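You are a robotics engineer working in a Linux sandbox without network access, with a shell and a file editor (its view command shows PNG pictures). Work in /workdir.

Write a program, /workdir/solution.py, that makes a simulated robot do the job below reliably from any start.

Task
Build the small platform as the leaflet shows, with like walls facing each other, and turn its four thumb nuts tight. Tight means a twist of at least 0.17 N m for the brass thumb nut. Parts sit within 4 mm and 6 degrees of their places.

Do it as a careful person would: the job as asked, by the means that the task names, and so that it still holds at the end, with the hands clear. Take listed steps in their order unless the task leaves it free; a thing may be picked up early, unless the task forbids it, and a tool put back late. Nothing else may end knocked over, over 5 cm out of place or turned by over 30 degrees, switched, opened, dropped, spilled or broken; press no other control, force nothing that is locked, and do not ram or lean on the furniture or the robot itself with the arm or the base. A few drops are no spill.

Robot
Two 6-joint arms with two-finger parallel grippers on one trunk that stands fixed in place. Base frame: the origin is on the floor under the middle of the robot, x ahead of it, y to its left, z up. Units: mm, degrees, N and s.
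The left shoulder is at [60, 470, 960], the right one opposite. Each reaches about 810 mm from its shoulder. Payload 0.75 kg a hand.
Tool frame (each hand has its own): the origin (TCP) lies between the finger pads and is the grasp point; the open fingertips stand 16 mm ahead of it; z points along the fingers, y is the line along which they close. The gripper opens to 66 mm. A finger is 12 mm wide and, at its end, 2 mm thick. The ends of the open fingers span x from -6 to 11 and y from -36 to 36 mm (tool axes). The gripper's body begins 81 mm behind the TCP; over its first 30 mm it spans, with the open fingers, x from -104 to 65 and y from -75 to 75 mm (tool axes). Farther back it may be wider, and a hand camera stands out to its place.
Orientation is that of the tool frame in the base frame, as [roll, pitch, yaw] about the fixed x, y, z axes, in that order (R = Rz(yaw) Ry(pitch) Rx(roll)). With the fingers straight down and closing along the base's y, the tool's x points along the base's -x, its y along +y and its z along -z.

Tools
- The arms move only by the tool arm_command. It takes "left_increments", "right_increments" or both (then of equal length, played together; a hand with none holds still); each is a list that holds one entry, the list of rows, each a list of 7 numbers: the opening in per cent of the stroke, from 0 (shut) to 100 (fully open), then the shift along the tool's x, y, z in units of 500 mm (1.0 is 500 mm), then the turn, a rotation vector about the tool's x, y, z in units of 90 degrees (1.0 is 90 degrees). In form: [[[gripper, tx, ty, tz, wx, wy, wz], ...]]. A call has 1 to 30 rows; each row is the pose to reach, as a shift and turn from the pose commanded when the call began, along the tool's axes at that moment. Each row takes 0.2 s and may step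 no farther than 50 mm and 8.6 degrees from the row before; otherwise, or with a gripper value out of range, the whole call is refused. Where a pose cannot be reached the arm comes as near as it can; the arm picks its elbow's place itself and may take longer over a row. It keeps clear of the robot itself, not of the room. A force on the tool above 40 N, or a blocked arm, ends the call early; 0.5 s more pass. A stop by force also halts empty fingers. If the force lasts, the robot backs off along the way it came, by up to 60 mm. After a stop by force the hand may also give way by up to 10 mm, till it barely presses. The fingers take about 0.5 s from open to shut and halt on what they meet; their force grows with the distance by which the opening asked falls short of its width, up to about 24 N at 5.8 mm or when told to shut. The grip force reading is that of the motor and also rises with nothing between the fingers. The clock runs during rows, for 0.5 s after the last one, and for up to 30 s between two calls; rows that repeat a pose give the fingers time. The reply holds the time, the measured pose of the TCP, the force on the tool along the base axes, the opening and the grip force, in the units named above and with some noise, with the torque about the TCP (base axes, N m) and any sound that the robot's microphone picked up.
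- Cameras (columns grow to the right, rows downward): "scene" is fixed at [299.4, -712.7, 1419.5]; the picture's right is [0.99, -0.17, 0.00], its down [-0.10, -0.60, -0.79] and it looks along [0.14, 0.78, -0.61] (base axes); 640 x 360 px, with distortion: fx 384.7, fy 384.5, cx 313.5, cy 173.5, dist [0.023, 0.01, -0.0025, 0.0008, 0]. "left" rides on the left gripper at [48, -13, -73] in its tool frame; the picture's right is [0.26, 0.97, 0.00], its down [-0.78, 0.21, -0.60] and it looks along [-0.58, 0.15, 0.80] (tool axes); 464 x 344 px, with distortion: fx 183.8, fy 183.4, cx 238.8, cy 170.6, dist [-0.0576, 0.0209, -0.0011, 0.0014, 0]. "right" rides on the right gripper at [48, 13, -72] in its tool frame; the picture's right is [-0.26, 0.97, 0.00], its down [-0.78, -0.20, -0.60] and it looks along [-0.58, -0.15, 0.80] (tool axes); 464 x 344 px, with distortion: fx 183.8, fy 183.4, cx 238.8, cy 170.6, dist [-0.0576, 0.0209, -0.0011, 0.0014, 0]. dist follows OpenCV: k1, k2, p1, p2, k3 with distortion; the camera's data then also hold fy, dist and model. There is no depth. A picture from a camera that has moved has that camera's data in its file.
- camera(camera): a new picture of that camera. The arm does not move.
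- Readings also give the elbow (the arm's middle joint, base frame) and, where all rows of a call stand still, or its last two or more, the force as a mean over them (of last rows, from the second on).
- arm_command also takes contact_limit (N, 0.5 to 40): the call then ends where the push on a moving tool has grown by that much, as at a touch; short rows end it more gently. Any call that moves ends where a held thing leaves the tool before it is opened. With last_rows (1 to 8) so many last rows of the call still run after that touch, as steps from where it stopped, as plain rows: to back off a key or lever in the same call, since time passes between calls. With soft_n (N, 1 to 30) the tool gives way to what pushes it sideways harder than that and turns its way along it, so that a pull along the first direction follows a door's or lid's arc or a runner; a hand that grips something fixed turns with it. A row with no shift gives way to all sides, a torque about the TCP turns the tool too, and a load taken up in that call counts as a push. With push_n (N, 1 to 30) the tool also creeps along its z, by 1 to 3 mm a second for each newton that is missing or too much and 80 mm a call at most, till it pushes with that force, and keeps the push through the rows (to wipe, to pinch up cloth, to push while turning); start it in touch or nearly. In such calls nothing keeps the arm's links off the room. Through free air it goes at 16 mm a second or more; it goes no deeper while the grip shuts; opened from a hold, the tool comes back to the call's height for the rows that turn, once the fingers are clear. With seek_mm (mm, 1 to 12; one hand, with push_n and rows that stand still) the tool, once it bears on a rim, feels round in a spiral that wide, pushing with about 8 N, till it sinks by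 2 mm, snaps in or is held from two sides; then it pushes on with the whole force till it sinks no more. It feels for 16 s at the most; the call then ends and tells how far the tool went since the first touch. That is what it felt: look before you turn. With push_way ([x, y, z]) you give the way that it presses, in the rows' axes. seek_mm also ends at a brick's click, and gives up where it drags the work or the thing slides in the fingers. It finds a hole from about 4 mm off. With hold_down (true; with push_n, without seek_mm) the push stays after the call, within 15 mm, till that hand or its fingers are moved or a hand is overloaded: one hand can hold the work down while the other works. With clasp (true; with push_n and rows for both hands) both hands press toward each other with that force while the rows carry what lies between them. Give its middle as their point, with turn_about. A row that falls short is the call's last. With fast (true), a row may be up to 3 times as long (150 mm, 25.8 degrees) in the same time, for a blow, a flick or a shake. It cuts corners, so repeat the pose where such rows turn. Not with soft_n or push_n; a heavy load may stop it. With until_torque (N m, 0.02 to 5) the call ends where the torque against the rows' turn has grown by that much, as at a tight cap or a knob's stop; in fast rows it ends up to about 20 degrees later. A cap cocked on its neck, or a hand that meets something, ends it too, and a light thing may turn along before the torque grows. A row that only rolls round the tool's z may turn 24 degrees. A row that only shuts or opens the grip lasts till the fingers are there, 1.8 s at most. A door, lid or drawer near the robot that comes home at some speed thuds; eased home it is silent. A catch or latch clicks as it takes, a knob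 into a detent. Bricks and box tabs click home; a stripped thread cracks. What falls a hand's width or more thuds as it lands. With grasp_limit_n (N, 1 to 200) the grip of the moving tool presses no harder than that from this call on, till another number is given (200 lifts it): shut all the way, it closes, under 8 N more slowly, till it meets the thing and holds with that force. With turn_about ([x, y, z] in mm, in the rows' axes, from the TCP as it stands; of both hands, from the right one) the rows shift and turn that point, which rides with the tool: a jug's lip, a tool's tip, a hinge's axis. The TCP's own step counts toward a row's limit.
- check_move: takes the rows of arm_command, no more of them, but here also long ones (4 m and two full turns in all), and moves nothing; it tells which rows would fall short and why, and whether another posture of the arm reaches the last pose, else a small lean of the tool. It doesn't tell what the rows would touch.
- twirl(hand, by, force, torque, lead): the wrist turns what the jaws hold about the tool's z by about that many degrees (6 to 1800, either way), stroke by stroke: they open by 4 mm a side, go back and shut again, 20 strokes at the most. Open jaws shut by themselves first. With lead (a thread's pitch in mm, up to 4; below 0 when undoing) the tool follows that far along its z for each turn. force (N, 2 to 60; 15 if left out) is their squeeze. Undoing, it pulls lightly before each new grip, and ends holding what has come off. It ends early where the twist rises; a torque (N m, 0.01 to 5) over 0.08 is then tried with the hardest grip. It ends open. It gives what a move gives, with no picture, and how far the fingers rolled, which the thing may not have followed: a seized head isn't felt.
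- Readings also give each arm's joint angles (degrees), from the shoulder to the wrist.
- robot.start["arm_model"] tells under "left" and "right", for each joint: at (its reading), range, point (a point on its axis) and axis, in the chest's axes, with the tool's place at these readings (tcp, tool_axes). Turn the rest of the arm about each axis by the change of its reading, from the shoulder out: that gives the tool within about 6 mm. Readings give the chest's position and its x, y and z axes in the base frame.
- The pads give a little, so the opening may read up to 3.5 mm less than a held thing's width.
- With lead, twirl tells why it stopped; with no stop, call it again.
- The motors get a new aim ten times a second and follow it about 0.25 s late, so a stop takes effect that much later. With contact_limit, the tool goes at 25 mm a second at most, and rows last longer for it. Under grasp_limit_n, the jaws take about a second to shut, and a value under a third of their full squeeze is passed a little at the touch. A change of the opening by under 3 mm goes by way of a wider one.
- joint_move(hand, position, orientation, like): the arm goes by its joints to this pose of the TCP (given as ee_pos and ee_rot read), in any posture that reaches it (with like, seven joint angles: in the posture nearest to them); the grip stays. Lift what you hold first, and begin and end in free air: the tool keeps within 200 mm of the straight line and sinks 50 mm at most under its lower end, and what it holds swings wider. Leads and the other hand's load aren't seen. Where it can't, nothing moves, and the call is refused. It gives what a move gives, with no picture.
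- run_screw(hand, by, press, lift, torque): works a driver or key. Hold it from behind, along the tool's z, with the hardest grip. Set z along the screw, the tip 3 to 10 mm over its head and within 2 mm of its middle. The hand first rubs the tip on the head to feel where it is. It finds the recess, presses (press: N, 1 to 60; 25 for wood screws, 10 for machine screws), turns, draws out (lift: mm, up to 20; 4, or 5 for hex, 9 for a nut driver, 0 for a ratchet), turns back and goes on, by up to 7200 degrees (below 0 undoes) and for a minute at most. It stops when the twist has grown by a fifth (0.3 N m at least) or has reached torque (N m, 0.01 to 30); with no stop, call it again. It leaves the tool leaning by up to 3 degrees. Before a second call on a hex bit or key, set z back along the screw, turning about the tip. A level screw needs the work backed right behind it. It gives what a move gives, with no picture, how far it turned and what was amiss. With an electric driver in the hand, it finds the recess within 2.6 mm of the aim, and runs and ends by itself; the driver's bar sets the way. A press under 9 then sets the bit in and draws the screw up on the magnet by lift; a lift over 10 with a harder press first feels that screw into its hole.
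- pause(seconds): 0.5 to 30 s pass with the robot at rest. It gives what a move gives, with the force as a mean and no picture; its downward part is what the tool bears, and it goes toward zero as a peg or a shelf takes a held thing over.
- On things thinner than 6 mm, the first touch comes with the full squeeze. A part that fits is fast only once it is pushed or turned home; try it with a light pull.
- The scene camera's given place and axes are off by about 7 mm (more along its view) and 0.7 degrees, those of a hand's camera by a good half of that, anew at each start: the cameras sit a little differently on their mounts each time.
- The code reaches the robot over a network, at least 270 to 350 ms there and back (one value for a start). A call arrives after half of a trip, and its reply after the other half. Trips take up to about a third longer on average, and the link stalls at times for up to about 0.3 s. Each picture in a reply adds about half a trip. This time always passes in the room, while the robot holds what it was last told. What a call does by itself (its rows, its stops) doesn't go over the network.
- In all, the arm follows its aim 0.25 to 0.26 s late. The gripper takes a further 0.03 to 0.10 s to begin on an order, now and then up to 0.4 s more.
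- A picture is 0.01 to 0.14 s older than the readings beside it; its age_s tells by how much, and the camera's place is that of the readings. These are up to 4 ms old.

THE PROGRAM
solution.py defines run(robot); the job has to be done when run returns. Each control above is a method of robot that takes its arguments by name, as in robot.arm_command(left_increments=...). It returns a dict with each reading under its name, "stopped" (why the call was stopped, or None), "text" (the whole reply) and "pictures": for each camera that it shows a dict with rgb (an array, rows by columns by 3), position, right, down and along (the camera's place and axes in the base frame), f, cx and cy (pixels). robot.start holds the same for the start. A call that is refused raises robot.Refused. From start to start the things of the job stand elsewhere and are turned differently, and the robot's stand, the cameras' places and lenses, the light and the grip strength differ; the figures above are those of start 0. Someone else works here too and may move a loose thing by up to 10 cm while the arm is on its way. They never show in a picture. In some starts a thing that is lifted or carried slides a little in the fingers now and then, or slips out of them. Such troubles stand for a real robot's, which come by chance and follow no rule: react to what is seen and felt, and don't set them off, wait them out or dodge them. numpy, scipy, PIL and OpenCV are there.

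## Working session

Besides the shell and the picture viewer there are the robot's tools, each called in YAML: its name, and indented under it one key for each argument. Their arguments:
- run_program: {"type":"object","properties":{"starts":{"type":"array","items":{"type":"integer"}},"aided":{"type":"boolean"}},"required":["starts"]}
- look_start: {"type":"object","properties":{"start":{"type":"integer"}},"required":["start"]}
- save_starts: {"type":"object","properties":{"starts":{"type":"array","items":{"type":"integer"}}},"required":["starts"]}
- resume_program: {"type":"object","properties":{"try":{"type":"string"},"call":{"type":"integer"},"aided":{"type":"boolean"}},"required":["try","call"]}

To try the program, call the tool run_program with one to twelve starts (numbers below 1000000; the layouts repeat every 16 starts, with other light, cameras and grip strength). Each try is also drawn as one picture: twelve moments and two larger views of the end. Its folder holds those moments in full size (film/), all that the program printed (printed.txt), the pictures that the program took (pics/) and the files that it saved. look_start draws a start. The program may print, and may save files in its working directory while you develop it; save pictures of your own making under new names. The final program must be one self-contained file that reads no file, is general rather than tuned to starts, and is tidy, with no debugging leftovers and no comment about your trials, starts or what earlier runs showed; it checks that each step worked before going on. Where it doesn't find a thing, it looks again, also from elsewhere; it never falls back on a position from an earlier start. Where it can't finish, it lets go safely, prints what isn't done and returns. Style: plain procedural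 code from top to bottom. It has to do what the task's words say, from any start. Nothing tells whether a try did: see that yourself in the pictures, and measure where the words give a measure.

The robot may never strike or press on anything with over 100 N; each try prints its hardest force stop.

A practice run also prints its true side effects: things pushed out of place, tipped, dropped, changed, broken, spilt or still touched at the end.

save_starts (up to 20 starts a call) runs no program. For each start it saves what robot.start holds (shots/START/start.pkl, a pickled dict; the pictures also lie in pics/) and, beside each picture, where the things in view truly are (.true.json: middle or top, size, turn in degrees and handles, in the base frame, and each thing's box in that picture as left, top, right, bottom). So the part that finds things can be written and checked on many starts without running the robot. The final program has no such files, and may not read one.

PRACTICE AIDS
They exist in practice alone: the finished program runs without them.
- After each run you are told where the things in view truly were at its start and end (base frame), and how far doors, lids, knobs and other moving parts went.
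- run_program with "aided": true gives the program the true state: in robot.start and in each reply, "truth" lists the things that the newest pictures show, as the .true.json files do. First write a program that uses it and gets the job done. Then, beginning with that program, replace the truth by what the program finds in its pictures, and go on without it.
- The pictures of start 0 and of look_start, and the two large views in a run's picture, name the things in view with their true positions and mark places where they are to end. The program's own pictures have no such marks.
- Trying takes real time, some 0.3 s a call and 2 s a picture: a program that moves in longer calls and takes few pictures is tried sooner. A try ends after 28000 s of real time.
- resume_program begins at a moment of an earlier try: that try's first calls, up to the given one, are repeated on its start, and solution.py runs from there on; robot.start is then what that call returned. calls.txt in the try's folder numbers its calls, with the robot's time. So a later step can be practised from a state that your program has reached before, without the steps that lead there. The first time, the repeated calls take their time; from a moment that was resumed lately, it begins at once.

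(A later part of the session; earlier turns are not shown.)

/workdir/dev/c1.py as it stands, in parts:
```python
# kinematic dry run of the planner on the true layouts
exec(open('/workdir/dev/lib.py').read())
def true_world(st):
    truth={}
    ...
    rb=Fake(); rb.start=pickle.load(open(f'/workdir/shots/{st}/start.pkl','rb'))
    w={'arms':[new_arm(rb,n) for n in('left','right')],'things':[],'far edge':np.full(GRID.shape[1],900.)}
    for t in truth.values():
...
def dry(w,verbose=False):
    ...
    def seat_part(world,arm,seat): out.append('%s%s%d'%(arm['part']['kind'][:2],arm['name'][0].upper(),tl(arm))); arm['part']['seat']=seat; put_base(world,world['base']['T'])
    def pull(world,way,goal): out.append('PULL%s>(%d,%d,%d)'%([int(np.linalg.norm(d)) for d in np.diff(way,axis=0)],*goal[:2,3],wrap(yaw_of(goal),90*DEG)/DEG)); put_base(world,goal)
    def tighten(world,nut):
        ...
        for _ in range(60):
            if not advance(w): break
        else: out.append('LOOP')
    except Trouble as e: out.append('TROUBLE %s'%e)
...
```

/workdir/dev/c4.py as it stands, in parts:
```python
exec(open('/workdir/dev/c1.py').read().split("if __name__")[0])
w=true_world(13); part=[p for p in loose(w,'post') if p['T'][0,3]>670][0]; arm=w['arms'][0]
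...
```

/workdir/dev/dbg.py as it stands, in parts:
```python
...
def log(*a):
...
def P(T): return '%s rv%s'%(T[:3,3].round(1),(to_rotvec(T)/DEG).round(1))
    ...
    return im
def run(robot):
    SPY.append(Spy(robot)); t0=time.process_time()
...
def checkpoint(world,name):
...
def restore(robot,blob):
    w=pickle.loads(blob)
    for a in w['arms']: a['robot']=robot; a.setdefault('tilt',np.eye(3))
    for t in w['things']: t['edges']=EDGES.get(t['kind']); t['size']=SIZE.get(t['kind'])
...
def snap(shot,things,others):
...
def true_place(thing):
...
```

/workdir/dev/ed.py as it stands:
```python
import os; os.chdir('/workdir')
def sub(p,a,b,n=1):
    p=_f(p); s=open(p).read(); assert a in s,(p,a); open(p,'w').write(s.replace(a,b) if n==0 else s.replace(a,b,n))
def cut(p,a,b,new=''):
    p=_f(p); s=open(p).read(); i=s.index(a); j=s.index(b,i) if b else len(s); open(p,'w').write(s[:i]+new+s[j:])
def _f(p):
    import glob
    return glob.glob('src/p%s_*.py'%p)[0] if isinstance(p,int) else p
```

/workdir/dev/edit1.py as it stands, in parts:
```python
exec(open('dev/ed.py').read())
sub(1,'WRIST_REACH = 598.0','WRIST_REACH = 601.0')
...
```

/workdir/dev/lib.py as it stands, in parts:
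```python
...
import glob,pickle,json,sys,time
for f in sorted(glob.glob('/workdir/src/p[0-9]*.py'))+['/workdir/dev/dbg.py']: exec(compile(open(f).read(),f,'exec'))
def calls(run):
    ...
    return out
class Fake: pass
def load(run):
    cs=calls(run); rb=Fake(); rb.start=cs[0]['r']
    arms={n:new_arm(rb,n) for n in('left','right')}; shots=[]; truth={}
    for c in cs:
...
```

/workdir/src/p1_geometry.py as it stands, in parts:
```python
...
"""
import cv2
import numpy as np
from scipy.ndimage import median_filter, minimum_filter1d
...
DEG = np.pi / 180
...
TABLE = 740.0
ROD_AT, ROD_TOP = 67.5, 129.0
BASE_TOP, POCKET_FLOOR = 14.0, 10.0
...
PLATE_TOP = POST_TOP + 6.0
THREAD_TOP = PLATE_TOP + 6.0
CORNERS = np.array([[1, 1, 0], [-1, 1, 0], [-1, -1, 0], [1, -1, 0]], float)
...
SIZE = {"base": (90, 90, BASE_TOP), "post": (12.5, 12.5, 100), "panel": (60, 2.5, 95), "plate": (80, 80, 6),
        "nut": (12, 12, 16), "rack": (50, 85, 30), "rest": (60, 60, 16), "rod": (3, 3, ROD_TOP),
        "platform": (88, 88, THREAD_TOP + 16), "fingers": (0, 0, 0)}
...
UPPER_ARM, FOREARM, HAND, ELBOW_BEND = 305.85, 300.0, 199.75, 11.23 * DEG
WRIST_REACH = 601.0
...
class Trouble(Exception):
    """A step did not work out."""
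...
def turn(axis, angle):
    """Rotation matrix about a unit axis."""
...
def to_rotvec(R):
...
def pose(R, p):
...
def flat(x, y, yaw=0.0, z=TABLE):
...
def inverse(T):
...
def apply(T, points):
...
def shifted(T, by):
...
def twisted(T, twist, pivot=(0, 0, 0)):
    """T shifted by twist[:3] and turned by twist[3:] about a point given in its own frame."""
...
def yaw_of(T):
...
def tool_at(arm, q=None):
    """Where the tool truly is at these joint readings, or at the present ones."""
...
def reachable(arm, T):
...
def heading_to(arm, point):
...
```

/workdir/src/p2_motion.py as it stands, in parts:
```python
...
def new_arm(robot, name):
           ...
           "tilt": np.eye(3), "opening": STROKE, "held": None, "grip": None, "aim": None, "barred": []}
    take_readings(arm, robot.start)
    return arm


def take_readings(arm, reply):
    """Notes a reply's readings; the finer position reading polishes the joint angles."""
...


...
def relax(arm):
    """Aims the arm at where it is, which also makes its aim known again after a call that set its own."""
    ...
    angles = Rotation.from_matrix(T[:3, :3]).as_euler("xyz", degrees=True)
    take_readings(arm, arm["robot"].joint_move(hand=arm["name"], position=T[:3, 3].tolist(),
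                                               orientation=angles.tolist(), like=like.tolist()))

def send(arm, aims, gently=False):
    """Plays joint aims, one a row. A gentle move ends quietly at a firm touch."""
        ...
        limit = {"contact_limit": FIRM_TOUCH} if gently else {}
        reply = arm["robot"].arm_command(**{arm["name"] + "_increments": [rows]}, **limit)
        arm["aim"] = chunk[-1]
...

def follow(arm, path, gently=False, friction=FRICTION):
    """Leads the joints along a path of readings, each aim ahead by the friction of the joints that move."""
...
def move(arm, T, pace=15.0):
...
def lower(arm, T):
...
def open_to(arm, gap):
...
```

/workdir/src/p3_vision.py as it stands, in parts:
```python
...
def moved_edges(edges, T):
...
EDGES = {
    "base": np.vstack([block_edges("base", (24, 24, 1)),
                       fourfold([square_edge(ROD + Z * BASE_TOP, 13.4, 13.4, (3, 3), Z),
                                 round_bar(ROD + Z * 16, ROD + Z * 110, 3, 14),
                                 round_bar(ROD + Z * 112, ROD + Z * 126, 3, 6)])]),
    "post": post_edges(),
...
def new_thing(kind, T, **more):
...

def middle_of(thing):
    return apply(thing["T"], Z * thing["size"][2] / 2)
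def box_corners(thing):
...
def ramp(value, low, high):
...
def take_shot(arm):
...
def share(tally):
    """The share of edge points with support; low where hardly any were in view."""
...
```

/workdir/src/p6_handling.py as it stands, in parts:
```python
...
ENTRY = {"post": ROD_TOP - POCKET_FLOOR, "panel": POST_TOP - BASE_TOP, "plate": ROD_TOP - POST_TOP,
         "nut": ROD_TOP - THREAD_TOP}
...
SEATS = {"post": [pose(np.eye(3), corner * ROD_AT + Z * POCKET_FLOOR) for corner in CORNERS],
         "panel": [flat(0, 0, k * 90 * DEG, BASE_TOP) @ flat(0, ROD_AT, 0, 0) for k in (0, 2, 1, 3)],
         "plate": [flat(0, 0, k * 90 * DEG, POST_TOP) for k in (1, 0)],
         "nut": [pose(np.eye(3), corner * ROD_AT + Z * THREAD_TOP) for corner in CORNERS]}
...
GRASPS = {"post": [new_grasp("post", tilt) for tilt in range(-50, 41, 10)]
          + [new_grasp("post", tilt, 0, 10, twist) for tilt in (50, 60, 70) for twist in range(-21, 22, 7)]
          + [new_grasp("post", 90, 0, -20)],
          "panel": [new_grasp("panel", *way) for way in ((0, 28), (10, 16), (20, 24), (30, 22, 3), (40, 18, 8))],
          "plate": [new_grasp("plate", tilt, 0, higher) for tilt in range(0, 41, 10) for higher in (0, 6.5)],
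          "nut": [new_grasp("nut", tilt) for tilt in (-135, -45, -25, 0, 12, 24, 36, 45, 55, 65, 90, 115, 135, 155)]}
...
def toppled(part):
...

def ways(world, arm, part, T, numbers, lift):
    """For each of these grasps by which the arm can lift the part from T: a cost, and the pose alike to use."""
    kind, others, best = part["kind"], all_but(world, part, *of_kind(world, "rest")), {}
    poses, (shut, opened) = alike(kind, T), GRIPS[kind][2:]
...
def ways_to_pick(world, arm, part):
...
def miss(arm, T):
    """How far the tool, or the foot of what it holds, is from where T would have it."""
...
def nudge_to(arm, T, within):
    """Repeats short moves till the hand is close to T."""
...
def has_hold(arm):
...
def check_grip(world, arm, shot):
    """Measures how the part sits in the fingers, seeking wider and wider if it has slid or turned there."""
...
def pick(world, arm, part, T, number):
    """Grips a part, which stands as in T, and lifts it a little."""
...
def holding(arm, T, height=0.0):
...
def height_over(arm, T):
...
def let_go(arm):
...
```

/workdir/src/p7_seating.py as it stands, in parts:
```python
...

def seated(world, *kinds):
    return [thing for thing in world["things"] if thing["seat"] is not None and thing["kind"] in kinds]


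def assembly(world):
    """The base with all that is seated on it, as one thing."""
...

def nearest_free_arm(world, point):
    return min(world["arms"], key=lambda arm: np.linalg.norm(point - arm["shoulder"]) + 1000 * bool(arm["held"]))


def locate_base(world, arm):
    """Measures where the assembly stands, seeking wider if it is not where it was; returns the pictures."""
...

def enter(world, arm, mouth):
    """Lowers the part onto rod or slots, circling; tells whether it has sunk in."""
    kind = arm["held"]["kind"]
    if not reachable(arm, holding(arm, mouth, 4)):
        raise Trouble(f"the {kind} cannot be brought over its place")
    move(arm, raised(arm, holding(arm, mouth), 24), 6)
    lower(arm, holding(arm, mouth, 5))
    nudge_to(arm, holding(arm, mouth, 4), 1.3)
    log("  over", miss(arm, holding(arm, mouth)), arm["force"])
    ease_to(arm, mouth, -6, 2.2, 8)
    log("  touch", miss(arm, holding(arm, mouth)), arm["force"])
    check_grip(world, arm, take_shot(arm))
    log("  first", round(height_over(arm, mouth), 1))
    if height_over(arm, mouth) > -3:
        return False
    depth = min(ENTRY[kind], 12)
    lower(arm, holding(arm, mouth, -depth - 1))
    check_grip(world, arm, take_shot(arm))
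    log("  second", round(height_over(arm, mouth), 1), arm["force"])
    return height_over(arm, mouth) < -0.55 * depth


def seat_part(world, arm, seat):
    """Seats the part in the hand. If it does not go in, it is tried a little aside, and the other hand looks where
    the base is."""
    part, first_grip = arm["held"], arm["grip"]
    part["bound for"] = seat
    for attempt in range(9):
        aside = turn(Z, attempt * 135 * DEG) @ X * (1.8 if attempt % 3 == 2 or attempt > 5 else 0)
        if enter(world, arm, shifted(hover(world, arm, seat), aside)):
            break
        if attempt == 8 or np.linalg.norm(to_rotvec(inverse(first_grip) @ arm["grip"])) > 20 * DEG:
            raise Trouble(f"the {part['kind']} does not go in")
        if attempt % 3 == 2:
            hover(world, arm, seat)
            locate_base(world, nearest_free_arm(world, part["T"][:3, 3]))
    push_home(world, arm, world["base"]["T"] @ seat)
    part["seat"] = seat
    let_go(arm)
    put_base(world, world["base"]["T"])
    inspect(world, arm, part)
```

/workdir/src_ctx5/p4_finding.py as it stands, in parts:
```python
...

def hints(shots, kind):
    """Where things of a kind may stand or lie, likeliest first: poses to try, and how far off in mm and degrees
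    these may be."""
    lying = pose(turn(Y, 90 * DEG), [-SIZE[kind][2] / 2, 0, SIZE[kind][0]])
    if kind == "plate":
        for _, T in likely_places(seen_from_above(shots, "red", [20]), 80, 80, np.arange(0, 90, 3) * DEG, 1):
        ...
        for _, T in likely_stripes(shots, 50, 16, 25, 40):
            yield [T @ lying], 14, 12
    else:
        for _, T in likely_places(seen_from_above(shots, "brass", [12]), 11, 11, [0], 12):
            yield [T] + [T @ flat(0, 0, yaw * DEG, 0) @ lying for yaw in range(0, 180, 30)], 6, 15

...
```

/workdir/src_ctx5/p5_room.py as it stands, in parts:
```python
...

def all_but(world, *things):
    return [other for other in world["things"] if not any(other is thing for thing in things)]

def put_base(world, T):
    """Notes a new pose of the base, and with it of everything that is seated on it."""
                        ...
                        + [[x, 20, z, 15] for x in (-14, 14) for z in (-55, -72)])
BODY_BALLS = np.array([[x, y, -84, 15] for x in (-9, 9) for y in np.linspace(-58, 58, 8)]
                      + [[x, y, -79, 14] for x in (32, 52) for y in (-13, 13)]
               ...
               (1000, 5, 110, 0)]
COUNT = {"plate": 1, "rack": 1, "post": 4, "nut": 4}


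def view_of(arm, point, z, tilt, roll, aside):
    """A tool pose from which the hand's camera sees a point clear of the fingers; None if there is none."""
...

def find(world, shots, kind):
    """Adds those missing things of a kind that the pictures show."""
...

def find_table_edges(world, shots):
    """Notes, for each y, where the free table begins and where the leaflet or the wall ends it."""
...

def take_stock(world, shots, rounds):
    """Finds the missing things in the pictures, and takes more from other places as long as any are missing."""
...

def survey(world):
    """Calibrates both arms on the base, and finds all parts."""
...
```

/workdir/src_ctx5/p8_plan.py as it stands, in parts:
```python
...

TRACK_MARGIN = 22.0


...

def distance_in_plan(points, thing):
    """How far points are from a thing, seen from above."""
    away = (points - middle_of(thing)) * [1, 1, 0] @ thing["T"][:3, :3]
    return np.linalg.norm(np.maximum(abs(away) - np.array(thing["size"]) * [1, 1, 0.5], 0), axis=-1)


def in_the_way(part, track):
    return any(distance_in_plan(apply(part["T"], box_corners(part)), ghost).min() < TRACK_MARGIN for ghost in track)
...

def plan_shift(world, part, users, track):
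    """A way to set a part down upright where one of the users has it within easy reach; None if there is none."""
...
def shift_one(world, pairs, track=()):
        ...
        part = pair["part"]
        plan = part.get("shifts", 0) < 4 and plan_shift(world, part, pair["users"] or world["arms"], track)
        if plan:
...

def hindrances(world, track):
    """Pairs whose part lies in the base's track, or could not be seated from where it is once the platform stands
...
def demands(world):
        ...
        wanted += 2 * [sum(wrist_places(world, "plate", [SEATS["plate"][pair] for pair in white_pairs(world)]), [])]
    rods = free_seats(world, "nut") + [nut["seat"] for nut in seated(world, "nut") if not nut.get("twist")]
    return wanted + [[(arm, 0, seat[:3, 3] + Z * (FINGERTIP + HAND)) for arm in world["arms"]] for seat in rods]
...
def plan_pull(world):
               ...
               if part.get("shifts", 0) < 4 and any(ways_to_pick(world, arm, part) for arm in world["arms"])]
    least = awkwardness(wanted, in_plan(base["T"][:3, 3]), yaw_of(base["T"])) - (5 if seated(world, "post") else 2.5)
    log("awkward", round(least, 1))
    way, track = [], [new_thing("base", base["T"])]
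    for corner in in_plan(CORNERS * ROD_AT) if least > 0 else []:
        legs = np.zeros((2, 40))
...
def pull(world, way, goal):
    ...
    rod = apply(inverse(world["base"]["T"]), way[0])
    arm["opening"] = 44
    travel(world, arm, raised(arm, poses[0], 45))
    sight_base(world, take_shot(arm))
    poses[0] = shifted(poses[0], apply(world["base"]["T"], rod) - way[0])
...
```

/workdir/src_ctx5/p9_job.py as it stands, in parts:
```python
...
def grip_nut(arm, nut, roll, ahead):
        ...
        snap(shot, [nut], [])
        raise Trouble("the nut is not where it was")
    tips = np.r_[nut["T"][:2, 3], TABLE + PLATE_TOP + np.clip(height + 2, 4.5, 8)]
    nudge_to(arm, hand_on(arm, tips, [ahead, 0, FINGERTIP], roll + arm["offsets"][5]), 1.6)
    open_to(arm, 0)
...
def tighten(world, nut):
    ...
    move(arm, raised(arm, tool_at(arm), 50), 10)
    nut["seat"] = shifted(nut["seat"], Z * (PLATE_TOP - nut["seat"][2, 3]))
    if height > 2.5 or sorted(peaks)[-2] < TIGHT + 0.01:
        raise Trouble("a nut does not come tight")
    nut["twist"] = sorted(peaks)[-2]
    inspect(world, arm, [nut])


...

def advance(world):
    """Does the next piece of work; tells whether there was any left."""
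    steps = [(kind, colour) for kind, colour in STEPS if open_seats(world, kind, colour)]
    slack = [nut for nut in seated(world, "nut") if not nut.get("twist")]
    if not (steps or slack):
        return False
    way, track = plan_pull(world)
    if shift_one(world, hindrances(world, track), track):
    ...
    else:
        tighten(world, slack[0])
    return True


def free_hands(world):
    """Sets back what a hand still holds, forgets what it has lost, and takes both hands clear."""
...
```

```bash
cd /workdir; cat > dev/edit2.py <<'E'
exec(open('dev/ed.py').read())
cut(7,'def enter(','','''def enter(world, arm, mouth):
    """Lowers the part onto rod or slots, circling, and checks in two stages that it sinks in."""
    kind = arm["held"]["kind"]
    if not reachable(arm, holding(arm, mouth, 4)):
        raise Trouble(f"the {kind} cannot be brought over its place")
    move(arm, raised(arm, holding(arm, mouth), 24), 6)
    lower(arm, holding(arm, mouth, 5))
    nudge_to(arm, holding(arm, mouth, 4), 1.3)
    log("  over", miss(arm, holding(arm, mouth)), arm["force"])
    ease_to(arm, mouth, -6, 2.2, 8)
    log("  touch", miss(arm, holding(arm, mouth)), arm["force"])
    check_grip(world, arm, take_shot(arm))
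    log("  first", round(height_over(arm, mouth), 1))
    depth = min(ENTRY[kind], 12)
    if height_over(arm, mouth) < -3:
        lower(arm, holding(arm, mouth, -depth - 1))
        check_grip(world, arm, take_shot(arm))
        log("  second", round(height_over(arm, mouth), 1), arm["force"])
    if height_over(arm, mouth) > -0.55 * depth:
        raise Trouble(f"the {kind} does not go in")


def seat_part(world, arm, seat):
    """Seats the part in the hand. If it does not go in, the other hand looks where the base is, and it is tried a
    little aside."""
    part, first_grip = arm["held"], arm["grip"]
    part["bound for"] = seat
    for attempt in range(9):
        aside = turn(Z, attempt * 135 * DEG) @ X * (1.8 if attempt > 2 else 0)
        try:
            enter(world, arm, shifted(hover(world, arm, seat), aside))
            push_home(world, arm, world["base"]["T"] @ seat)
            break
        except Trouble:
            log("TROUBLE in seat", sys.exc_info()[1])
            askew = np.linalg.norm(to_rotvec(inverse(first_grip) @ arm["grip"])) > 20 * DEG
            if attempt == 8 or askew or not has_hold(arm):
                raise
            if attempt % 3 == 1:
                locate_base(world, nearest_free_arm(world, part["T"][:3, 3]))
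    part["seat"] = seat
    let_go(arm)
    put_base(world, world["base"]["T"])
    inspect(world, arm, part)

''')
# poses of toppled parts
sub(3,'''def middle_of(thing):''','''def upside_down(kind):
    return pose(turn(Y, np.pi), Z * SIZE[kind][2])


def on_its_side(kind):
    """The pose of a part that lies with its top towards -x."""
    return pose(turn(Y, -90 * DEG), [SIZE[kind][2] / 2, 0, SIZE[kind][0]])


def middle_of(thing):''')
sub(4,'''    lying = pose(turn(Y, 90 * DEG), [-SIZE[kind][2] / 2, 0, SIZE[kind][0]])
''','')
sub(4,'[T @ lying], 14, 12','[T @ on_its_side(kind)], 14, 12')
sub(4,'''yield [T] + [T @ flat(0, 0, yaw * DEG, 0) @ lying for yaw in range(0, 180, 30)], 6, 15''','yield nut_poses(T), 6, 15')
sub(4,'''def hints(shots, kind):''','''def nut_poses(T):
    """The ways in which a nut may rest at a place, upright first."""
    return [T, T @ upside_down("nut")] + [T @ flat(0, 0, yaw * DEG, 0) @ on_its_side("nut") for yaw in range(0, 360, 30)]


def hints(shots, kind):''')
cut(8,'def distance_in_plan','def in_the_way')
sub(5,'''def put_base(world, T):''','''def distance_in_plan(points, thing):
    """How far points are from a thing, seen from above."""
    away = (points - middle_of(thing)) * [1, 1, 0] @ thing["T"][:3, :3]
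    return np.linalg.norm(np.maximum(abs(away) - np.array(thing["size"]) * [1, 1, 0.5], 0), axis=-1)


def put_base(world, T):''')
cut(7,'def seated(','def assembly')
sub(5,'''def all_but(''','''def seated(world, *kinds):
    return [thing for thing in world["things"] if thing["seat"] is not None and thing["kind"] in kinds]


def all_but(''')
sub(5,'for x in (-9, 9) for y in np.linspace(-58, 58, 8)]','for x in (-9, 9) for y in np.linspace(-62, 62, 9)]')
cut(5,'def find(world','def find_table_edges','''def best_pose(world, shots, thing, poses, reach, yaw_range):
    """Gives a thing the one of these poses that fits best, in doubt the first; returns its edges' share of support."""
    results = []
    for T in poses:
        thing["T"] = T
        results.append((pin_down(shots, thing, reach, yaw_range * DEG, world["things"]), thing["T"]))
    best = max(results, key=lambda result: result[0])
    support, thing["T"] = best if best[0] > results[0][0] + 0.06 else results[0]
    log("hint", thing["kind"], P(thing["T"]), np.round([result[0] for result in results], 2))
    return support


def find(world, shots, kind, floor):
    """Adds those missing things of a kind that the pictures show on the table, or that high up on the assembly."""
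    for poses, reach, yaw_range in hints([dict(shot, T=shifted(shot["T"], -Z * floor)) for shot in shots], kind):
        poses = [shifted(T, Z * floor) for T in poses]
        thing = new_thing(kind, poses[0])
        if overlaps(thing, world["things"]) or (floor and distance_in_plan(middle_of(thing), world["base"]) > 0):
            continue
        if (best_pose(world, shots, thing, poses, reach, yaw_range) > FAIR_FIT
                and confirm(world, shots, thing, 12) > GOOD_FIT and not overlaps(thing, world["things"])):
            world["things"].append(thing)
            if kind == "rack":
                stock_rack(world, shots, thing)
        if kind not in missing(world):
            break


''')
cut(5,'def take_stock(','def survey','''def take_stock(world, shots):
    """Finds the missing things in the pictures, and takes more from other places as long as any are missing."""
    floors = [0] + [PLATE_TOP if seated(world, "plate") else BASE_TOP] * ("near edge" in world)
    for arm in [None] + world["arms"]:
        if arm and missing(world):
            shots += look_over(world, arm, SECOND_OVERVIEW)
        for floor in floors:
            for kind in missing(world):
                find(world, shots, kind, floor)
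    for plate in loose(world, "plate"):
        x, y, z = middle_of(plate)
        if 12 < z - TABLE < 25:
            world["things"] = all_but(world, *of_kind(world, "rest")) + [new_thing("rest", flat(x, y, yaw_of(plate["T"])))]


''')
cut(5,'def survey','','''def survey(world, robot):
    """Calibrates both arms on the base, and finds all parts."""
    arms, shots = [new_arm(robot, name) for name in ("left", "right")], []
    world.update({"arms": arms, "things": [], "pulls": 0, "far edge": np.full(GRID.shape[1], GRID[-1, 0, 0])})
    for arm in arms:
        own = look_over(world, arm, OVERVIEW)
        open_to(arm, 25)
        own.append(take_shot(arm))
        if calibrate_mount(arm, own) < GOOD_FIT:
            raise Trouble(f"the {arm['name']} camera does not show the fingers")
        shots += own
    for arm in arms + [None]:
        sightings = base_sightings(shots)
        if sightings:
            break
        if not arm:
            raise Trouble("the base is not to be seen")
        shots += look_over(world, arm, SECOND_OVERVIEW)
    base = world["base"] = new_thing("base", middlemost([T for _, T in sightings]))
    for arm in arms[::-1]:
        shots += look_at(world, arm, base["T"][:3, 3] + Z * 25, CLOSE_VIEWS)
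    for _ in range(2):
        calibrate_roughly(arms, shots, base)
    support = share(calibrate_finely(arms, shots, [base], [base], (4, 3, 2, 1.2, 0.8)))
    log("calibrated", support)
    if support < 0.68:
        raise Trouble("the pictures of the base do not agree")
    world["things"] = [base] + [new_thing("rod", None, seat=pose(np.eye(3), c * ROD_AT)) for c in CORNERS]
    put_base(world, base["T"])
    take_stock(world, shots)
    marks = [thing for thing in world["things"] if thing["kind"] in ("base", "plate", "post", "nut")]
    calibrate_finely(arms, shots, marks, world["things"], (1.2, 0.8, 0.6))
    put_base(world, base["T"])
    find_table_edges(world, shots)

''')
sub(2,'''    take_readings(arm, robot.start)
    return arm''','''    take_readings(arm, robot.pause(seconds=0.5))
    relax(arm)
    return arm''')
# planning
cut(8,'def plan_shift(','def hindrances','''def free_spots(world, part, users, track):
    """Spots on the table with room for a part, and how ill each suits the users."""
    spots = GRID[::5, 35:-35:5].reshape(-1, 3)
    room = np.min([distance_in_plan(spots, thing) for thing in all_but(world, part) + list(track)]
                  + [spots[:, 0] - np.interp(spots[:, 1], GRID[0, :, 1], world["near edge"]),
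                     np.interp(spots[:, 1], GRID[0, :, 1], world["far edge"]) - spots[:, 0]], 0) - part["size"][0]
    moved = np.linalg.norm((spots - middle_of(part))[:, :2], axis=1)
    reach = np.min([np.linalg.norm((spots - arm["shoulder"])[:, :2], axis=1) for arm in users], 0)
    costs = np.maximum(abs(reach - 430) - 110, 0) / 8 + 4 * ramp(room, 73, 28) + moved / 200
    usable = (room > 28) & ((moved > 40) | toppled(part))
    return spots[usable], costs[usable]


def plan_shift(world, part, users, track):
    """A way to stand a part where one of the users has it within easy reach; None if there is none. A toppled part
    that cannot be stood up at once is first laid down with its top towards the arm."""
    kind, options = part["kind"], []
    spots, costs = free_spots(world, part, users, track)
    postures = [(0, np.eye(4))] + [(30, on_its_side(kind))] * toppled(part)
    for arm in world["arms"]:
        picks = ways_to_pick(world, arm, part)
        span = np.linalg.norm((spots - arm["shoulder"])[:, :2], axis=1)
        limit = max([WRIST_REACH - 10 + HAND * abs(GRASPS[kind][n]["T"][0, 2]) for n in picks] + [0])
        usable = np.flatnonzero(span < limit)
        for k in usable[np.argsort((costs + 5 * ramp(span, 560, 760))[usable])[:12]]:
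            for detour, posture in postures:
                spot = flat(*spots[k, :2], heading_to(arm, spots[k])) @ posture
                options += [(costs[k] + picks[n][0] + cost + detour, arm, picks[n][1], n, T)
                            for n, (cost, T) in ways(world, arm, part, spot, picks, 25).items()]
    return min(options, key=lambda option: option[0])[1:] if options else None


def shift_one(world, pairs, track=()):
    """Brings the part of one of these pairs nearer to an arm that serves its seat; tells whether it did."""
    for pair in pairs:
        part = pair["part"]
        plan = part.get("shifts", 0) < MOST_SHIFTS and plan_shift(world, part, pair["users"] or world["arms"], track)
        if plan:
            arm, start, number, end = plan
            part["shifts"] = part.get("shifts", 0) + 1
            pick(world, arm, part, start, number)
            put_down(world, arm, end)
            return True
    return False


''')
sub(8,'TRACK_MARGIN = 22.0','TRACK_MARGIN = 22.0\nMOST_SHIFTS, MOST_PULLS = 6, 8')
sub(8,'part.get("shifts", 0) < 4','part.get("shifts", 0) < MOST_SHIFTS')
sub(8,'(5 if seated(world, "post") else 2.5)','(5 if world["pulls"] else 2.5)')
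sub(8,'if least > 0 else []:','if least > 0 and world["pulls"] < MOST_PULLS else []:')
sub(8,'''    arm["opening"] = 44
    travel(world, arm, raised(arm, poses[0], 45))''','''    arm["opening"] = 44
    world["pulls"] += 1
    travel(world, arm, raised(arm, poses[0], 45))''')
E
python3 dev/edit2.py; grep -h -E "awkward|pull plan" runs/024_start{0,1,2,3,4,5,9,13}/log.txt | grep -B1 -A1 "pull plan" | cut -c1-150 | sed 's/  */ /g' | head -70
```

```text
[57 113s] awkward 238.1
[57 113s] pull plan 24.1 [[541.0, 73.0], [357.0, 82.0], [309.0, -56.0]] [378.3 9.7 740. ] rv[ 0. 0. 88.8]
[77 185s] awkward 238.1
[77 185s] pull plan 22.6 [[541.0, 73.0], [357.0, 82.0], [309.0, -56.0]] [378.3 9.7 740. ] rv[ 0. 0. 88.8]
[97 231s] awkward 238.1
[97 231s] pull plan 22.4 [[541.0, 73.0], [447.0, 129.0], [324.0, 137.0]] [419.1 133. 740. ] rv[ 0. 0. 42.5]
[116 277s] awkward 238.1
[116 277s] pull plan 22.4 [[541.0, 73.0], [505.0, 115.0], [324.0, 137.0]] [419.1 132.6 740. ] rv[ 0. 0. 42.3]
[138 334s] awkward 238.1
[138 334s] pull plan 22.8 [[541.0, 73.0], [510.0, 105.0], [322.0, 139.0]] [417.4 132. 740. ] rv[ 0. 0. 40.7]
[155 375s] awkward 238.1
[155 375s] pull plan 21.3 [[541.0, 73.0], [510.0, 105.0], [322.0, 139.0]] [417.4 132. 740. ] rv[ 0. 0. 40.7]
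[175 425s] awkward 12.1
--
[599 1354s] awkward 14.2
[599 1354s] pull plan 13.2 [[441.0, 223.0], [437.0, 225.0], [431.0, 226.0]] [423.5 131.2 740. ] rv[ 0. 0. 40.3]
[614 1385s] awkward 7.3
--
[57 112s] awkward 99.5
[57 112s] pull plan 9.0 [[489.0, 84.0], [270.0, 22.0], [262.0, 130.0]] [328.2 61.7 740. ] rv[ 0. 0. 89.1]
[75 176s] awkward 99.5
[75 176s] pull plan 7.5 [[489.0, 84.0], [272.0, 23.0], [260.0, 128.0]] [328.2 60.5 740. ] rv[ 0. 0. 90.3]
[93 225s] awkward 1.9
--
[57 106s] awkward 136.6
[57 106s] pull plan 14.8 [[461.0, 99.0], [322.0, -19.0], [287.0, 149.0]] [355.1 82.1 740. ] rv[0. 0. 0.2]
[76 175s] awkward 136.6
[76 175s] pull plan 13.3 [[461.0, 99.0], [322.0, -19.0], [287.0, 149.0]] [355.1 82.1 740. ] rv[0. 0. 0.2]
[98 222s] awkward 136.6
[98 222s] pull plan 11.8 [[461.0, 99.0], [322.0, -19.0], [287.0, 149.0]] [355.1 82.1 740. ] rv[0. 0. 0.2]
[114 267s] awkward 14.0
[114 267s] pull plan 9.6 [[413.0, 1.0], [415.0, -40.0], [412.0, -44.0]] [363.4 37.8 740. ] rv[ 0. 0. -14.3]
[134 314s] awkward 1.9
--
[57 110s] awkward 47.3
[57 110s] pull plan 12.4 [[535.0, 80.0], [313.0, 108.0], [306.0, 123.0]] [348.2 37.8 740. ] rv[ 0. 0. 71.6]
[76 176s] awkward 47.3
[76 176s] pull plan 10.9 [[535.0, 80.0], [313.0, 108.0], [306.0, 123.0]] [348.2 37.8 740. ] rv[ 0. 0. 71.6]
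[94 222s] awkward 0.8
--
[57 110s] awkward 174.3
[57 110s] pull plan 19.4 [[460.0, 57.0], [291.0, 81.0], [276.0, -73.0]] [349.1 -11.5 740. ] rv[ 0. 0. 85.]
[76 180s] awkward 174.3
[76 180s] pull plan 17.9 [[460.0, 57.0], [291.0, 81.0], [276.0, -73.0]] [349.1 -11.5 740. ] rv[ 0. 0. 85.]
[101 229s] awkward 174.3
[101 229s] pull plan 17.9 [[460.0, 57.0], [291.0, 81.0], [276.0, -73.0]] [349.1 -11.5 740. ] rv[ 0. 0. 85.]
[145 326s] awkward 174.5
[145 326s] pull plan 18.0 [[460.0, 57.0], [291.0, 108.0], [285.0, -52.0]] [360.8 6.2 740. ] rv[ 0. 0. 82.5]
[173 389s] awkward 174.5
[173 389s] pull plan 16.7 [[460.0, 57.0], [290.0, 106.0], [280.0, -41.0]] [359.4 12.2 740. ] rv[ 0. 0. 78.9]
[193 434s] awkward 174.5
[193 434s] pull plan 15.2 [[460.0, 57.0], [290.0, 106.0], [280.0, -41.0]] [359.4 12.2 740. ] rv[ 0. 0. 78.9]
[211 475s] awkward 174.5
[211 475s] pull plan 13.7 [[460.0, 57.0], [290.0, 106.0], [280.0, -41.0]] [359.4 12.2 740. ] rv[ 0. 0. 78.9]
[226 519s] awkward 3.5
--
[57 107s] awkward 157.7
[57 107s] pull plan 10.9 [[478.0, 171.0], [434.0, 94.0], [258.0, -6.0]] [347. 29.6 740. ] rv[ 0. 0. 66.8]
[76 171s] awkward 157.7
[76 171s] pull plan 9.3 [[478.0, 171.0], [445.0, 120.0], [259.0, -14.0]] [344.7 27.7 740. ] rv[ 0. 0. 70.7]
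[99 222s] awkward 157.7
[99 222s] pull plan 7.8 [[478.0, 171.0], [432.0, 98.0], [259.0, -13.0]] [346.5 25.7 740. ] rv[ 0. 0. 69.1]
[121 269s] awkward 157.7
[121 269s] pull plan 6.3 [[478.0, 171.0], [447.0, 115.0], [257.0, -10.0]] [344.4 28.9 740. ] rv[ 0. 0. 69.2]
[139 318s] awkward 1.0
--
[57 110s] awkward 31.3
[57 110s] pull plan 3.5 [[302.0, 114.0], [219.0, 57.0], [216.0, -9.0]] [303.9 27.6 740. ] rv[ 0. 0. 67.8]
[72 173s] awkward -0.4
--
```

```bash
cd /workdir; cat > dev/edit3.py <<'E'
exec(open('dev/ed.py').read())
sub(9,'''        raise Trouble("the nut is not where it was")
''','''        raise Trouble("the nut is not where it was")
    nut["seat"] = flat(*nut["seat"][:2, 3], z=np.clip(PLATE_TOP + height, PLATE_TOP, THREAD_TOP))
''')
sub(9,'''    nut["seat"] = shifted(nut["seat"], Z * (PLATE_TOP - nut["seat"][2, 3]))
    if height''','''    if height''')
sub(9,'''    nut["twist"] = sorted(peaks)[-2]
    inspect(world, arm, [nut])
''','''    nut["seat"] = nut["bound for"] = flat(*nut["seat"][:2, 3], z=PLATE_TOP)
    inspect(world, arm, nut)
    nut["twist"] = sorted(peaks)[-2]
''')
cut(9,'def free_hands','','''# ---------------------------------------------------------------- after a setback

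def resting_place(world, arm):
    """Where the held part came from or, if the hand cannot set it back there, a free spot on the table."""
    part = arm["held"]
    spots, costs = free_spots(world, part, [arm], [])
    places = [part["home"]] + [flat(x, y, yaw * DEG, 0) @ shifted(part["home"], -part["home"][:3, 3] * [1, 1, 0])
                               for x, y, _ in spots[np.argsort(costs)[:12]] for yaw in range(0, 360, 45)]
    for place in places:
        if place is not part["home"]:
            place = shifted(place, Z * (TABLE - apply(place, box_corners(part))[:, 2].min()))
        tool = holding(arm, place)
        if (reachable(arm, tool) and reachable(arm, shifted(tool, Z * 30))
                and hand_room(world, arm, shifted(tool, Z * 2), arm["gap"], obstacles(world, part)) > 0):
            return place
    return part["home"]


def free_hands(world):
    """Sets down what a hand still holds, if need be by touch alone, and takes both hands clear."""
    for arm in sorted(world["arms"], key=lambda each: tool_at(each)[2, 3]):
        with suppress(Trouble):
            if has_hold(arm):
                put_down(world, arm, resting_place(world, arm))
        with suppress(Trouble):
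            if has_hold(arm):
                tool = holding(arm, resting_place(world, arm))
                travel(world, arm, raised(arm, tool, 50))
                lower(arm, tool)
                let_go(arm)
        if arm["held"]:
            arm["held"]["T"], arm["held"] = arm["held"]["home"], None
        open_to(arm, arm["gap"] + 14)
        park(world, arm)


def follow_rack(world, shots):
    """Seeks the rack farther afield, by the panels that are left in it."""
    for rack in of_kind(world, "rack"):
        panels = [panel for panel in loose(world, "panel") if distance_in_plan(middle_of(panel), rack) == 0]
        edges = [moved_edges(panel["edges"], inverse(rack["T"]) @ panel["T"]) for panel in panels]
        group = new_thing("rack", rack["T"], edges=np.vstack(edges + [EDGES["rack"][:0]]))
        if pin_down(shots, group, 130, 45 * DEG, all_but(world, rack, *panels)) > FAIR_FIT:
            for thing in panels + [rack]:
                thing["T"] = thing["home"] = group["T"] @ inverse(rack["T"]) @ thing["T"]


def is_there(world, shots, part):
    """Seeks a loose part in the seat it was bound for, where it was last seen and where it was picked up."""
    places = [part["T"], part.get("home", part["T"])]
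    if "bound for" in part:
        seat = part.pop("bound for")
        if sits_in(world, shots, part, seat):
            return True
        places.append(part["T"])
    support = best_pose(world, shots, part, places, 12, 12)
    log("again", part["kind"], round(support, 2), P(part["T"]), true_place(part))
    if support < FAIR_FIT:
        part["T"] = places[1]
    return support > FAIR_FIT


def look_again(world):
    """Checks where everything is, and seeks what is no longer there."""
    shots = locate_base(world, nearest_free_arm(world, world["base"]["T"][:3, 3]))
    for arm in world["arms"]:
        shots += look_over(world, arm, OVERVIEW)
    gone = [part for kind in SEATS for part in loose(world, kind) if not is_there(world, shots, part)]
    world["things"] = all_but(world, *[part for part in gone if part["kind"] != "panel"])
    if any(part["kind"] == "panel" for part in gone):
        follow_rack(world, shots)
    known = list(world["things"])
    take_stock(world, shots)
    for nut in [thing for thing in all_but(world, *known) if thing["kind"] == "nut"]:
        examine(world, nut)


# ---------------------------------------------------------------- from start to end

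def undone(world):
    """What is still to do, in words."""
    wanted = {"post": 4, "panel": 4, "plate": 1, "nut": 4}
    tasks = [f"set a {kind} in place" for kind in wanted for _ in range(wanted[kind] - len(seated(world, kind)))]
    return tasks + ["tighten a nut"] * (4 - sum("twist" in nut for nut in seated(world, "nut")))


def run(robot):
    work(robot, {"arms": [], "things": []})


def work(robot, world):
    setbacks = []
    while undone(world) and setbacks.count(len(undone(world))) < 5:
        try:
            free_hands(world)
            if "near edge" not in world:
                survey(world, robot)
            elif setbacks:
                look_again(world)
            while undone(world):
                checkpoint(world, "go")
                advance(world)
        except Trouble as trouble:
            log("TROUBLE", trouble)
            print(f"Setback: {trouble}.")
            setbacks.append(len(undone(world)))
    with suppress(Trouble):
        free_hands(world)
    if undone(world):
        print("Not done:", ", ".join(undone(world)) + ".")
    else:
        print("Done. Twist on the nuts, N m:", ", ".join(f"{nut['twist']:.2f}" for nut in seated(world, "nut")))
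''')
cut(9,'def advance(','    if way:\n','''def advance(world):
    """Does the next piece of work: clears the base's way, draws the base, seats a part or tightens a nut."""
    steps = [(kind, colour) for kind, colour in STEPS if open_seats(world, kind, colour)]
    way, track = plan_pull(world)
    if shift_one(world, hindrances(world, track), track):
        return
''')
sub(9,'''        tighten(world, slack[0])
    return True
''','''        tighten(world, next(nut for nut in seated(world, "nut") if "twist" not in nut))
''')
sub(8,'if not nut.get("twist")]','if "twist" not in nut]')
sub(1,'import cv2\n','from contextlib import suppress\n\nimport cv2\n')
sub(6,'all_but(world, part, *of_kind(world, "rest")), {}','obstacles(world, part), {}')
sub(6,'def ways(','''def obstacles(world, part):
    """What the hand must keep clear of at a part. The plate's rest is open under the windows."""
    return all_but(world, part, *of_kind(world, "rest") * (part["kind"] == "plate"))


def ways(''')
sub(5,'def find_table_edges','''def examine(world, nut):
    """Looks from close by which way up a nut lies."""
    x, y, z = middle_of(nut)
    floor = max(height for height in (0, BASE_TOP, PLATE_TOP) if TABLE + height < z)
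    shots = look_at(world, nearest_free_arm(world, middle_of(nut)), middle_of(nut), NEAR_VIEWS + CLOSE_VIEWS[1:4])
    best_pose(world, shots, nut, nut_poses(flat(x, y, 0, TABLE + floor)), 6, 15)
    for shot in shots: snap(shot, [nut], world["things"])


def find_table_edges''')
cut(7,'def nearest_free_arm','def locate_base')
sub(5,'def view_of(','''def nearest_free_arm(world, point):
    return min(world["arms"], key=lambda arm: np.linalg.norm(point - arm["shoulder"]) + 1000 * bool(arm["held"]))


def view_of(''')
sub(5,'COUNT = {','NEAR_VIEWS = [(800, 10, 0, 0), (800, 0, -90, 0), (800, 0, 90, 0)]\nCOUNT = {')
# refusals become troubles at the source
sub(2,'def take_readings(','''def order(arm, control, **arguments):
    """Calls one of the robot's controls and notes the readings; tells why the call was stopped, if it was."""
    try:
        reply = getattr(arm["robot"], control)(**arguments)
    except arm["robot"].Refused as refusal:
        raise Trouble(f"the robot refused: {refusal}") from refusal
    take_readings(arm, reply)
    return reply["stopped"]


def take_readings(''')
sub(2,'    take_readings(arm, robot.pause(seconds=0.5))\n','    order(arm, "pause", seconds=0.5)\n')
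cut(2,'    take_readings(arm, arm["robot"].joint_move','def send','''    order(arm, "joint_move", hand=arm["name"], position=T[:3, 3].tolist(), orientation=angles.tolist(),
          like=like.tolist())


''')
cut(2,'        reply = arm["robot"].arm_command','def follow','''        stop = order(arm, "arm_command", **{arm["name"] + "_increments": [rows]}, **limit)
        arm["aim"] = chunk[-1]
        if stop:
            relax(arm)
            if gently:
                return
            raise Trouble(f"the {arm['name']} arm was stopped: {stop}")


''')
sub('dev/dbg.py','def run(robot):','main=run\ndef run(robot):')
sub('dev/dbg.py',"a.setdefault('tilt',np.eye(3))","a.setdefault('barred',[])")
sub('dev/dbg.py',"    w=pickle.loads(blob)\n","    w=pickle.loads(blob); w.setdefault('pulls',1)\n")
sub('dev/lib.py','class Fake: pass','''class Fake:
    Refused=KeyError
    def pause(s,**k): return dict(s.start,stopped=None)
    joint_move=pause''')
sub('dev/c1.py',"'things':[],'far","'things':[],'pulls':0,'far")
sub('dev/c1.py',"            if not advance(w): break\n","            if not undone(w): break\n            advance(w)\n")
sub('dev/c1.py',"; put_base(world,goal)","; put_base(world,twisted(goal,NOISE*np.r_[rng.normal(size=2)*2,0,0,0,rng.normal()*min(4,np.linalg.norm(np.diff(way,axis=0),axis=1).sum()/30)*DEG],apply(inverse(goal),way[-1]))); world['pulls']+=1")
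sub('dev/c1.py',"def true_world","NOISE=float(os.environ.get('NOISE',0)); rng=np.random.default_rng(int(os.environ.get('SEED',0)))\ndef true_world")
E
python3 dev/edit3.py; (BACK=7 NOISE=1 python3 dev/c1.py 0 1 2 3 4 5 6 7 > /tmp/a.txt 2>&1 &  BACK=7 NOISE=1 python3 dev/c1.py 8 9 10 11 12 13 14 15 > /tmp/b.txt 2>&1; wait); cat /tmp/a.txt /tmp/b.txt
```

```text
Still running in the background as job /tmp/bash_jobs.1000/352891311b2a (pid 6532).
```

```bash
cat /tmp/a.txt /tmp/b.txt
```

```text
0 shift pL20(464,-2>410,300) shift nL0(445,96>410,480) shift nL0(410,480>410,420) shift nL0(410,420>410,480) shift nL0(410,480>410,420) shift nL0(410,420>410,480) shift nL0(410,480>410,420) shift nL0(451,163>410,500) shift nL0(410,500>390,360) shift nL0(390,360>410,500) shift nL0(410,500>390,360) shift nL0(390,360>410,500) shift nL0(410,500>390,360) shift nR12(540,-81>430,-420) shift pR0(384,-180>390,-60) shift pR0(462,-140>390,-120) shift pR0(390,-120>430,-100) shift nR0(430,-420>450,-460) shift nR0(450,-460>490,-480) shift nR0(490,-480>450,-500) shift nR0(450,-500>490,-520) shift nR0(490,-520>450,-500) shift nR12(558,-145>550,-460) shift pL20(390,-60>410,500) shift nR0(550,-460>570,-500) shift nR0(570,-500>590,-460) shift nR0(590,-460>570,-500) shift nR0(570,-500>590,-460) shift nR0(590,-460>570,-500) PULL[262, 183]>(415,154,0) PULL[39, 2]>(388,130,0) poL0 poL0 poR20 poR40 paL10 paL10 paL10 paL10 plR40 nuL0 nuL0 nuR12 nuR24 t0 t0 t0 t0 250s
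1 shift nL0(295,294>330,260) shift nL0(330,260>350,300) shift nL0(350,300>330,260) shift nL0(330,260>350,300) shift nL0(350,300>330,260) shift nL0(330,260>350,300) shift nL0(302,88>370,400) shift nL0(370,400>390,440) shift nL0(390,440>410,480) shift nL0(410,480>430,440) shift nL0(430,440>410,480) shift nL0(410,480>430,440) shift nR0(293,-310>310,-260) shift nR0(310,-260>590,-520) shift nR0(590,-520>530,-520) shift nR0(530,-520>590,-520) shift nR0(590,-520>530,-520) shift nR0(530,-520>590,-520) shift nR12(556,-199>310,-260) shift nR0(310,-260>330,-220) shift nR0(330,-220>310,-260) shift nR0(310,-260>330,-220) shift nR0(330,-220>310,-260) shift nR0(310,-260>330,-220) PULL[208, 120]>(324,65,0) poR0 poR20 poR30 poL30 paL10 paL10 paL10 paL10 plR20 nuR0 nuL0 nuL0 nuR12 t0 t0 t0 t0 222s
2 shift pR0(360,-82>390,-260) shift pL0(343,18>530,440) shift nL0(430,434>430,480) shift nL0(430,480>390,500) shift nL0(390,500>430,480) shift nL0(430,480>390,500) shift nL0(390,500>430,480) shift nL0(430,480>390,500) shift nL0(345,382>390,400) shift nL0(390,400>370,360) shift nL0(370,360>390,400) shift nL0(390,400>370,360) shift nL0(370,360>390,400) shift nL0(390,400>370,360) shift nR0(354,-353>390,-400) shift nR0(390,-400>430,-420) shift nR0(430,-420>390,-440) shift nR0(390,-440>430,-460) shift nR0(430,-460>390,-440) shift nR0(390,-440>430,-460) shift nR36(667,-158>590,-500) shift nR0(590,-500>550,-520) shift nR0(550,-520>590,-500) shift nR0(590,-500>550,-520) shift nR0(550,-520>590,-500) shift nR0(590,-500>550,-520) PULL[194, 182]>(375,67,0) PULL[29, 18]>(387,31,-10) poR0 poL0 poR20 poL20 paL10 paL10 paL10 paL20 plR20 nuR0 nuL0 nuR12 nuL12 t0 t0 t0 t0 243s
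3 shift nL0(318,55>550,260) shift nL0(550,260>550,320) shift nL0(550,320>530,360) shift nL0(530,360>550,320) shift nL0(550,320>530,360) shift nL0(530,360>550,320) shift nL12(526,153>470,400) shift nL0(470,400>430,420) shift nL0(430,420>450,460) shift nL0(450,460>430,420) shift nL0(430,420>450,460) shift nL0(450,460>430,420) shift nR24(640,-161>430,-200) shift nR0(430,-200>450,-240) shift nR0(450,-240>410,-220) shift nR0(410,-220>450,-240) shift nR0(450,-240>410,-220) shift nR0(410,-220>450,-240) shift nR25(591,-193>330,-200) shift nR0(330,-200>390,-400) shift nR0(390,-400>390,-460) shift nR0(390,-460>370,-420) shift nR0(370,-420>390,-460) shift nR0(390,-460>370,-420) PULL[153, 74]>(356,23,-18) poR0 poR10 poL10 poR30 paL10 paL10 paL10 paL10 plR10 nuR0 nuR0 nuL0 nuL12 t0 t0 t0 t0 216s
8 shift pR0(344,-258>370,-220) shift pL70(370,-220>570,400) shift nL24(653,240>550,500) shift nL0(550,500>490,500) shift nL0(490,500>470,460) shift nL0(470,460>430,440) shift nL0(430,440>470,460) shift nL0(470,460>430,440) shift nL12(381,217>530,500) shift nL0(530,500>590,500) shift nL0(590,500>530,500) shift nL0(530,500>590,500) shift nL0(590,500>530,500) shift nL0(530,500>590,500) shift nR0(373,-165>390,-260) shift nR0(390,-260>430,-280) shift nR0(430,-280>390,-260) shift nR0(390,-260>430,-280) shift nR0(430,-280>390,-260) shift nR0(390,-260>430,-280) shift nR0(447,-160>530,-300) shift nR0(530,-300>550,-340) shift nR0(550,-340>570,-380) shift nR0(570,-380>590,-420) shift nR0(590,-420>570,-460) shift nR0(570,-460>590,-500) PULL[217, 184]>(375,33,0) PULL[16, 7]>(382,22,-4) poR0 poL10 poR20 poR40 paL10 paL20 paL10 paL10 plR10 nuR0 nuL0 nuR12 nuL12 t0 t0 t0 t0 209s
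9 shift pR0(434,-76>510,-300) shift nL0(271,208>550,320) shift nL0(550,320>570,360) shift nL0(570,360>550,320) shift nL0(550,320>570,360) shift nL0(570,360>550,320) shift nL0(550,320>570,360) shift nL0(526,212>530,260) shift nL0(530,260>550,460) shift nL0(550,460>530,500) shift nL0(530,500>550,460) shift nL0(550,460>530,500) shift nL0(530,500>550,460) shift nR0(480,-177>570,-380) shift nR0(570,-380>550,-420) shift nR0(550,-420>590,-440) shift nR0(590,-440>550,-460) shift nR0(550,-460>590,-440) shift nR0(590,-440>550,-460) shift nR0(327,-146>390,-500) shift nR0(390,-500>430,-520) shift nR0(430,-520>390,-500) shift nR0(390,-500>430,-520) shift nR0(430,-520>390,-500) shift nR0(390,-500>430,-520) PULL[52, 36]>(325,30,-5) poR0 poR10 poR20 poR30 paL10 paL10 paL10 paL10 plR10 nuR0 nuL0 nuL0 nuR0 t0 t0 t0 t0 180s
10 shift nL0(309,187>570,380) shift nL0(570,380>590,420) shift nL0(590,420>570,380) shift nL0(570,380>590,420) shift nL0(590,420>570,380) shift nL0(570,380>590,420) shift nL0(578,281>550,320) shift nL0(550,320>530,500) shift nL0(530,500>570,320) shift nL0(570,320>550,280) shift nL0(550,280>570,320) shift nL0(570,320>550,280) shift nR25(559,-25>370,-280) shift pR10(451,-62>370,-400) shift nR0(370,-280>470,-460) shift nR0(470,-460>450,-500) shift nR0(450,-500>410,-520) shift nR0(410,-520>450,-500) shift nR0(450,-500>410,-520) shift nR0(333,-184>370,-220) shift nR0(370,-220>350,-260) shift nR0(350,-260>370,-220) shift nR0(370,-220>350,-260) shift nR0(350,-260>370,-220) shift nR0(370,-220>350,-260) PULL[78, 48]>(366,45,-13) poR0 poL10 poR10 poL40 paL10 paL10 paL10 paL10 plR20 nuR0 nuL0 nuL0 nuR12 t0 t0 t0 t0 232s
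11 shift nL0(288,468>370,420) shift nL0(370,420>390,480) shift nL0(390,480>370,420) shift nL0(370,420>390,480) shift nL0(390,480>370,420) shift nL0(370,420>390,480) shift nL0(317,3>350,340) shift nL0(350,340>370,380) shift nL0(370,380>350,340) shift nL0(350,340>370,380) shift nL0(370,380>350,340) shift nL0(350,340>370,380) shift nL0(368,7>310,-20) shift nR0(310,-20>330,-140) shift nR0(330,-140>570,-340) shift nR0(570,-340>570,-400) shift nR0(570,-400>550,-440) shift nR0(550,-440>530,-480) poL20 poR20 poL20 poL30 paL10 paL10 paL10 paL10 PULL[48, 72]>(367,62,-32) plR20 nuL0 nuL0 nuR12 TROUBLE no nut is to be had for the next step 169s
12 shift pR0(385,-63>410,-420) shift pR20(513,-73>590,-440) shift pR50(677,-118>490,-500) shift nL0(454,281>410,340) shift nL0(410,340>410,420) shift nL0(410,420>410,360) shift nL0(410,360>410,420) shift nL0(410,420>410,360) shift nL0(410,360>410,420) shift nL0(496,505>550,500) shift nL0(550,500>490,500) shift nL0(490,500>550,500) shift nL0(550,500>490,500) shift nL0(490,500>550,500) shift nL0(550,500>490,500) shift nR0(452,-129>390,-160) shift nR0(390,-160>390,-520) shift nR0(390,-520>590,-520) shift nR0(590,-520>390,-520) shift nR0(390,-520>590,-520) shift nR0(590,-520>390,-520) PULL[28, 111]>(387,8,-3) shift nL45(643,47>470,200) shift nL0(470,200>430,180) shift nL0(430,180>470,200) shift nL0(470,200>430,180) shift nL0(430,180>470,200) shift nL0(470,200>430,180) poR0 poR20 poL20 poR20 paL10 paL30 paL10 paL20 plR10 nuL0 nuR12 nuL12 nuL12 t0 t0 t0 t0 246s
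```

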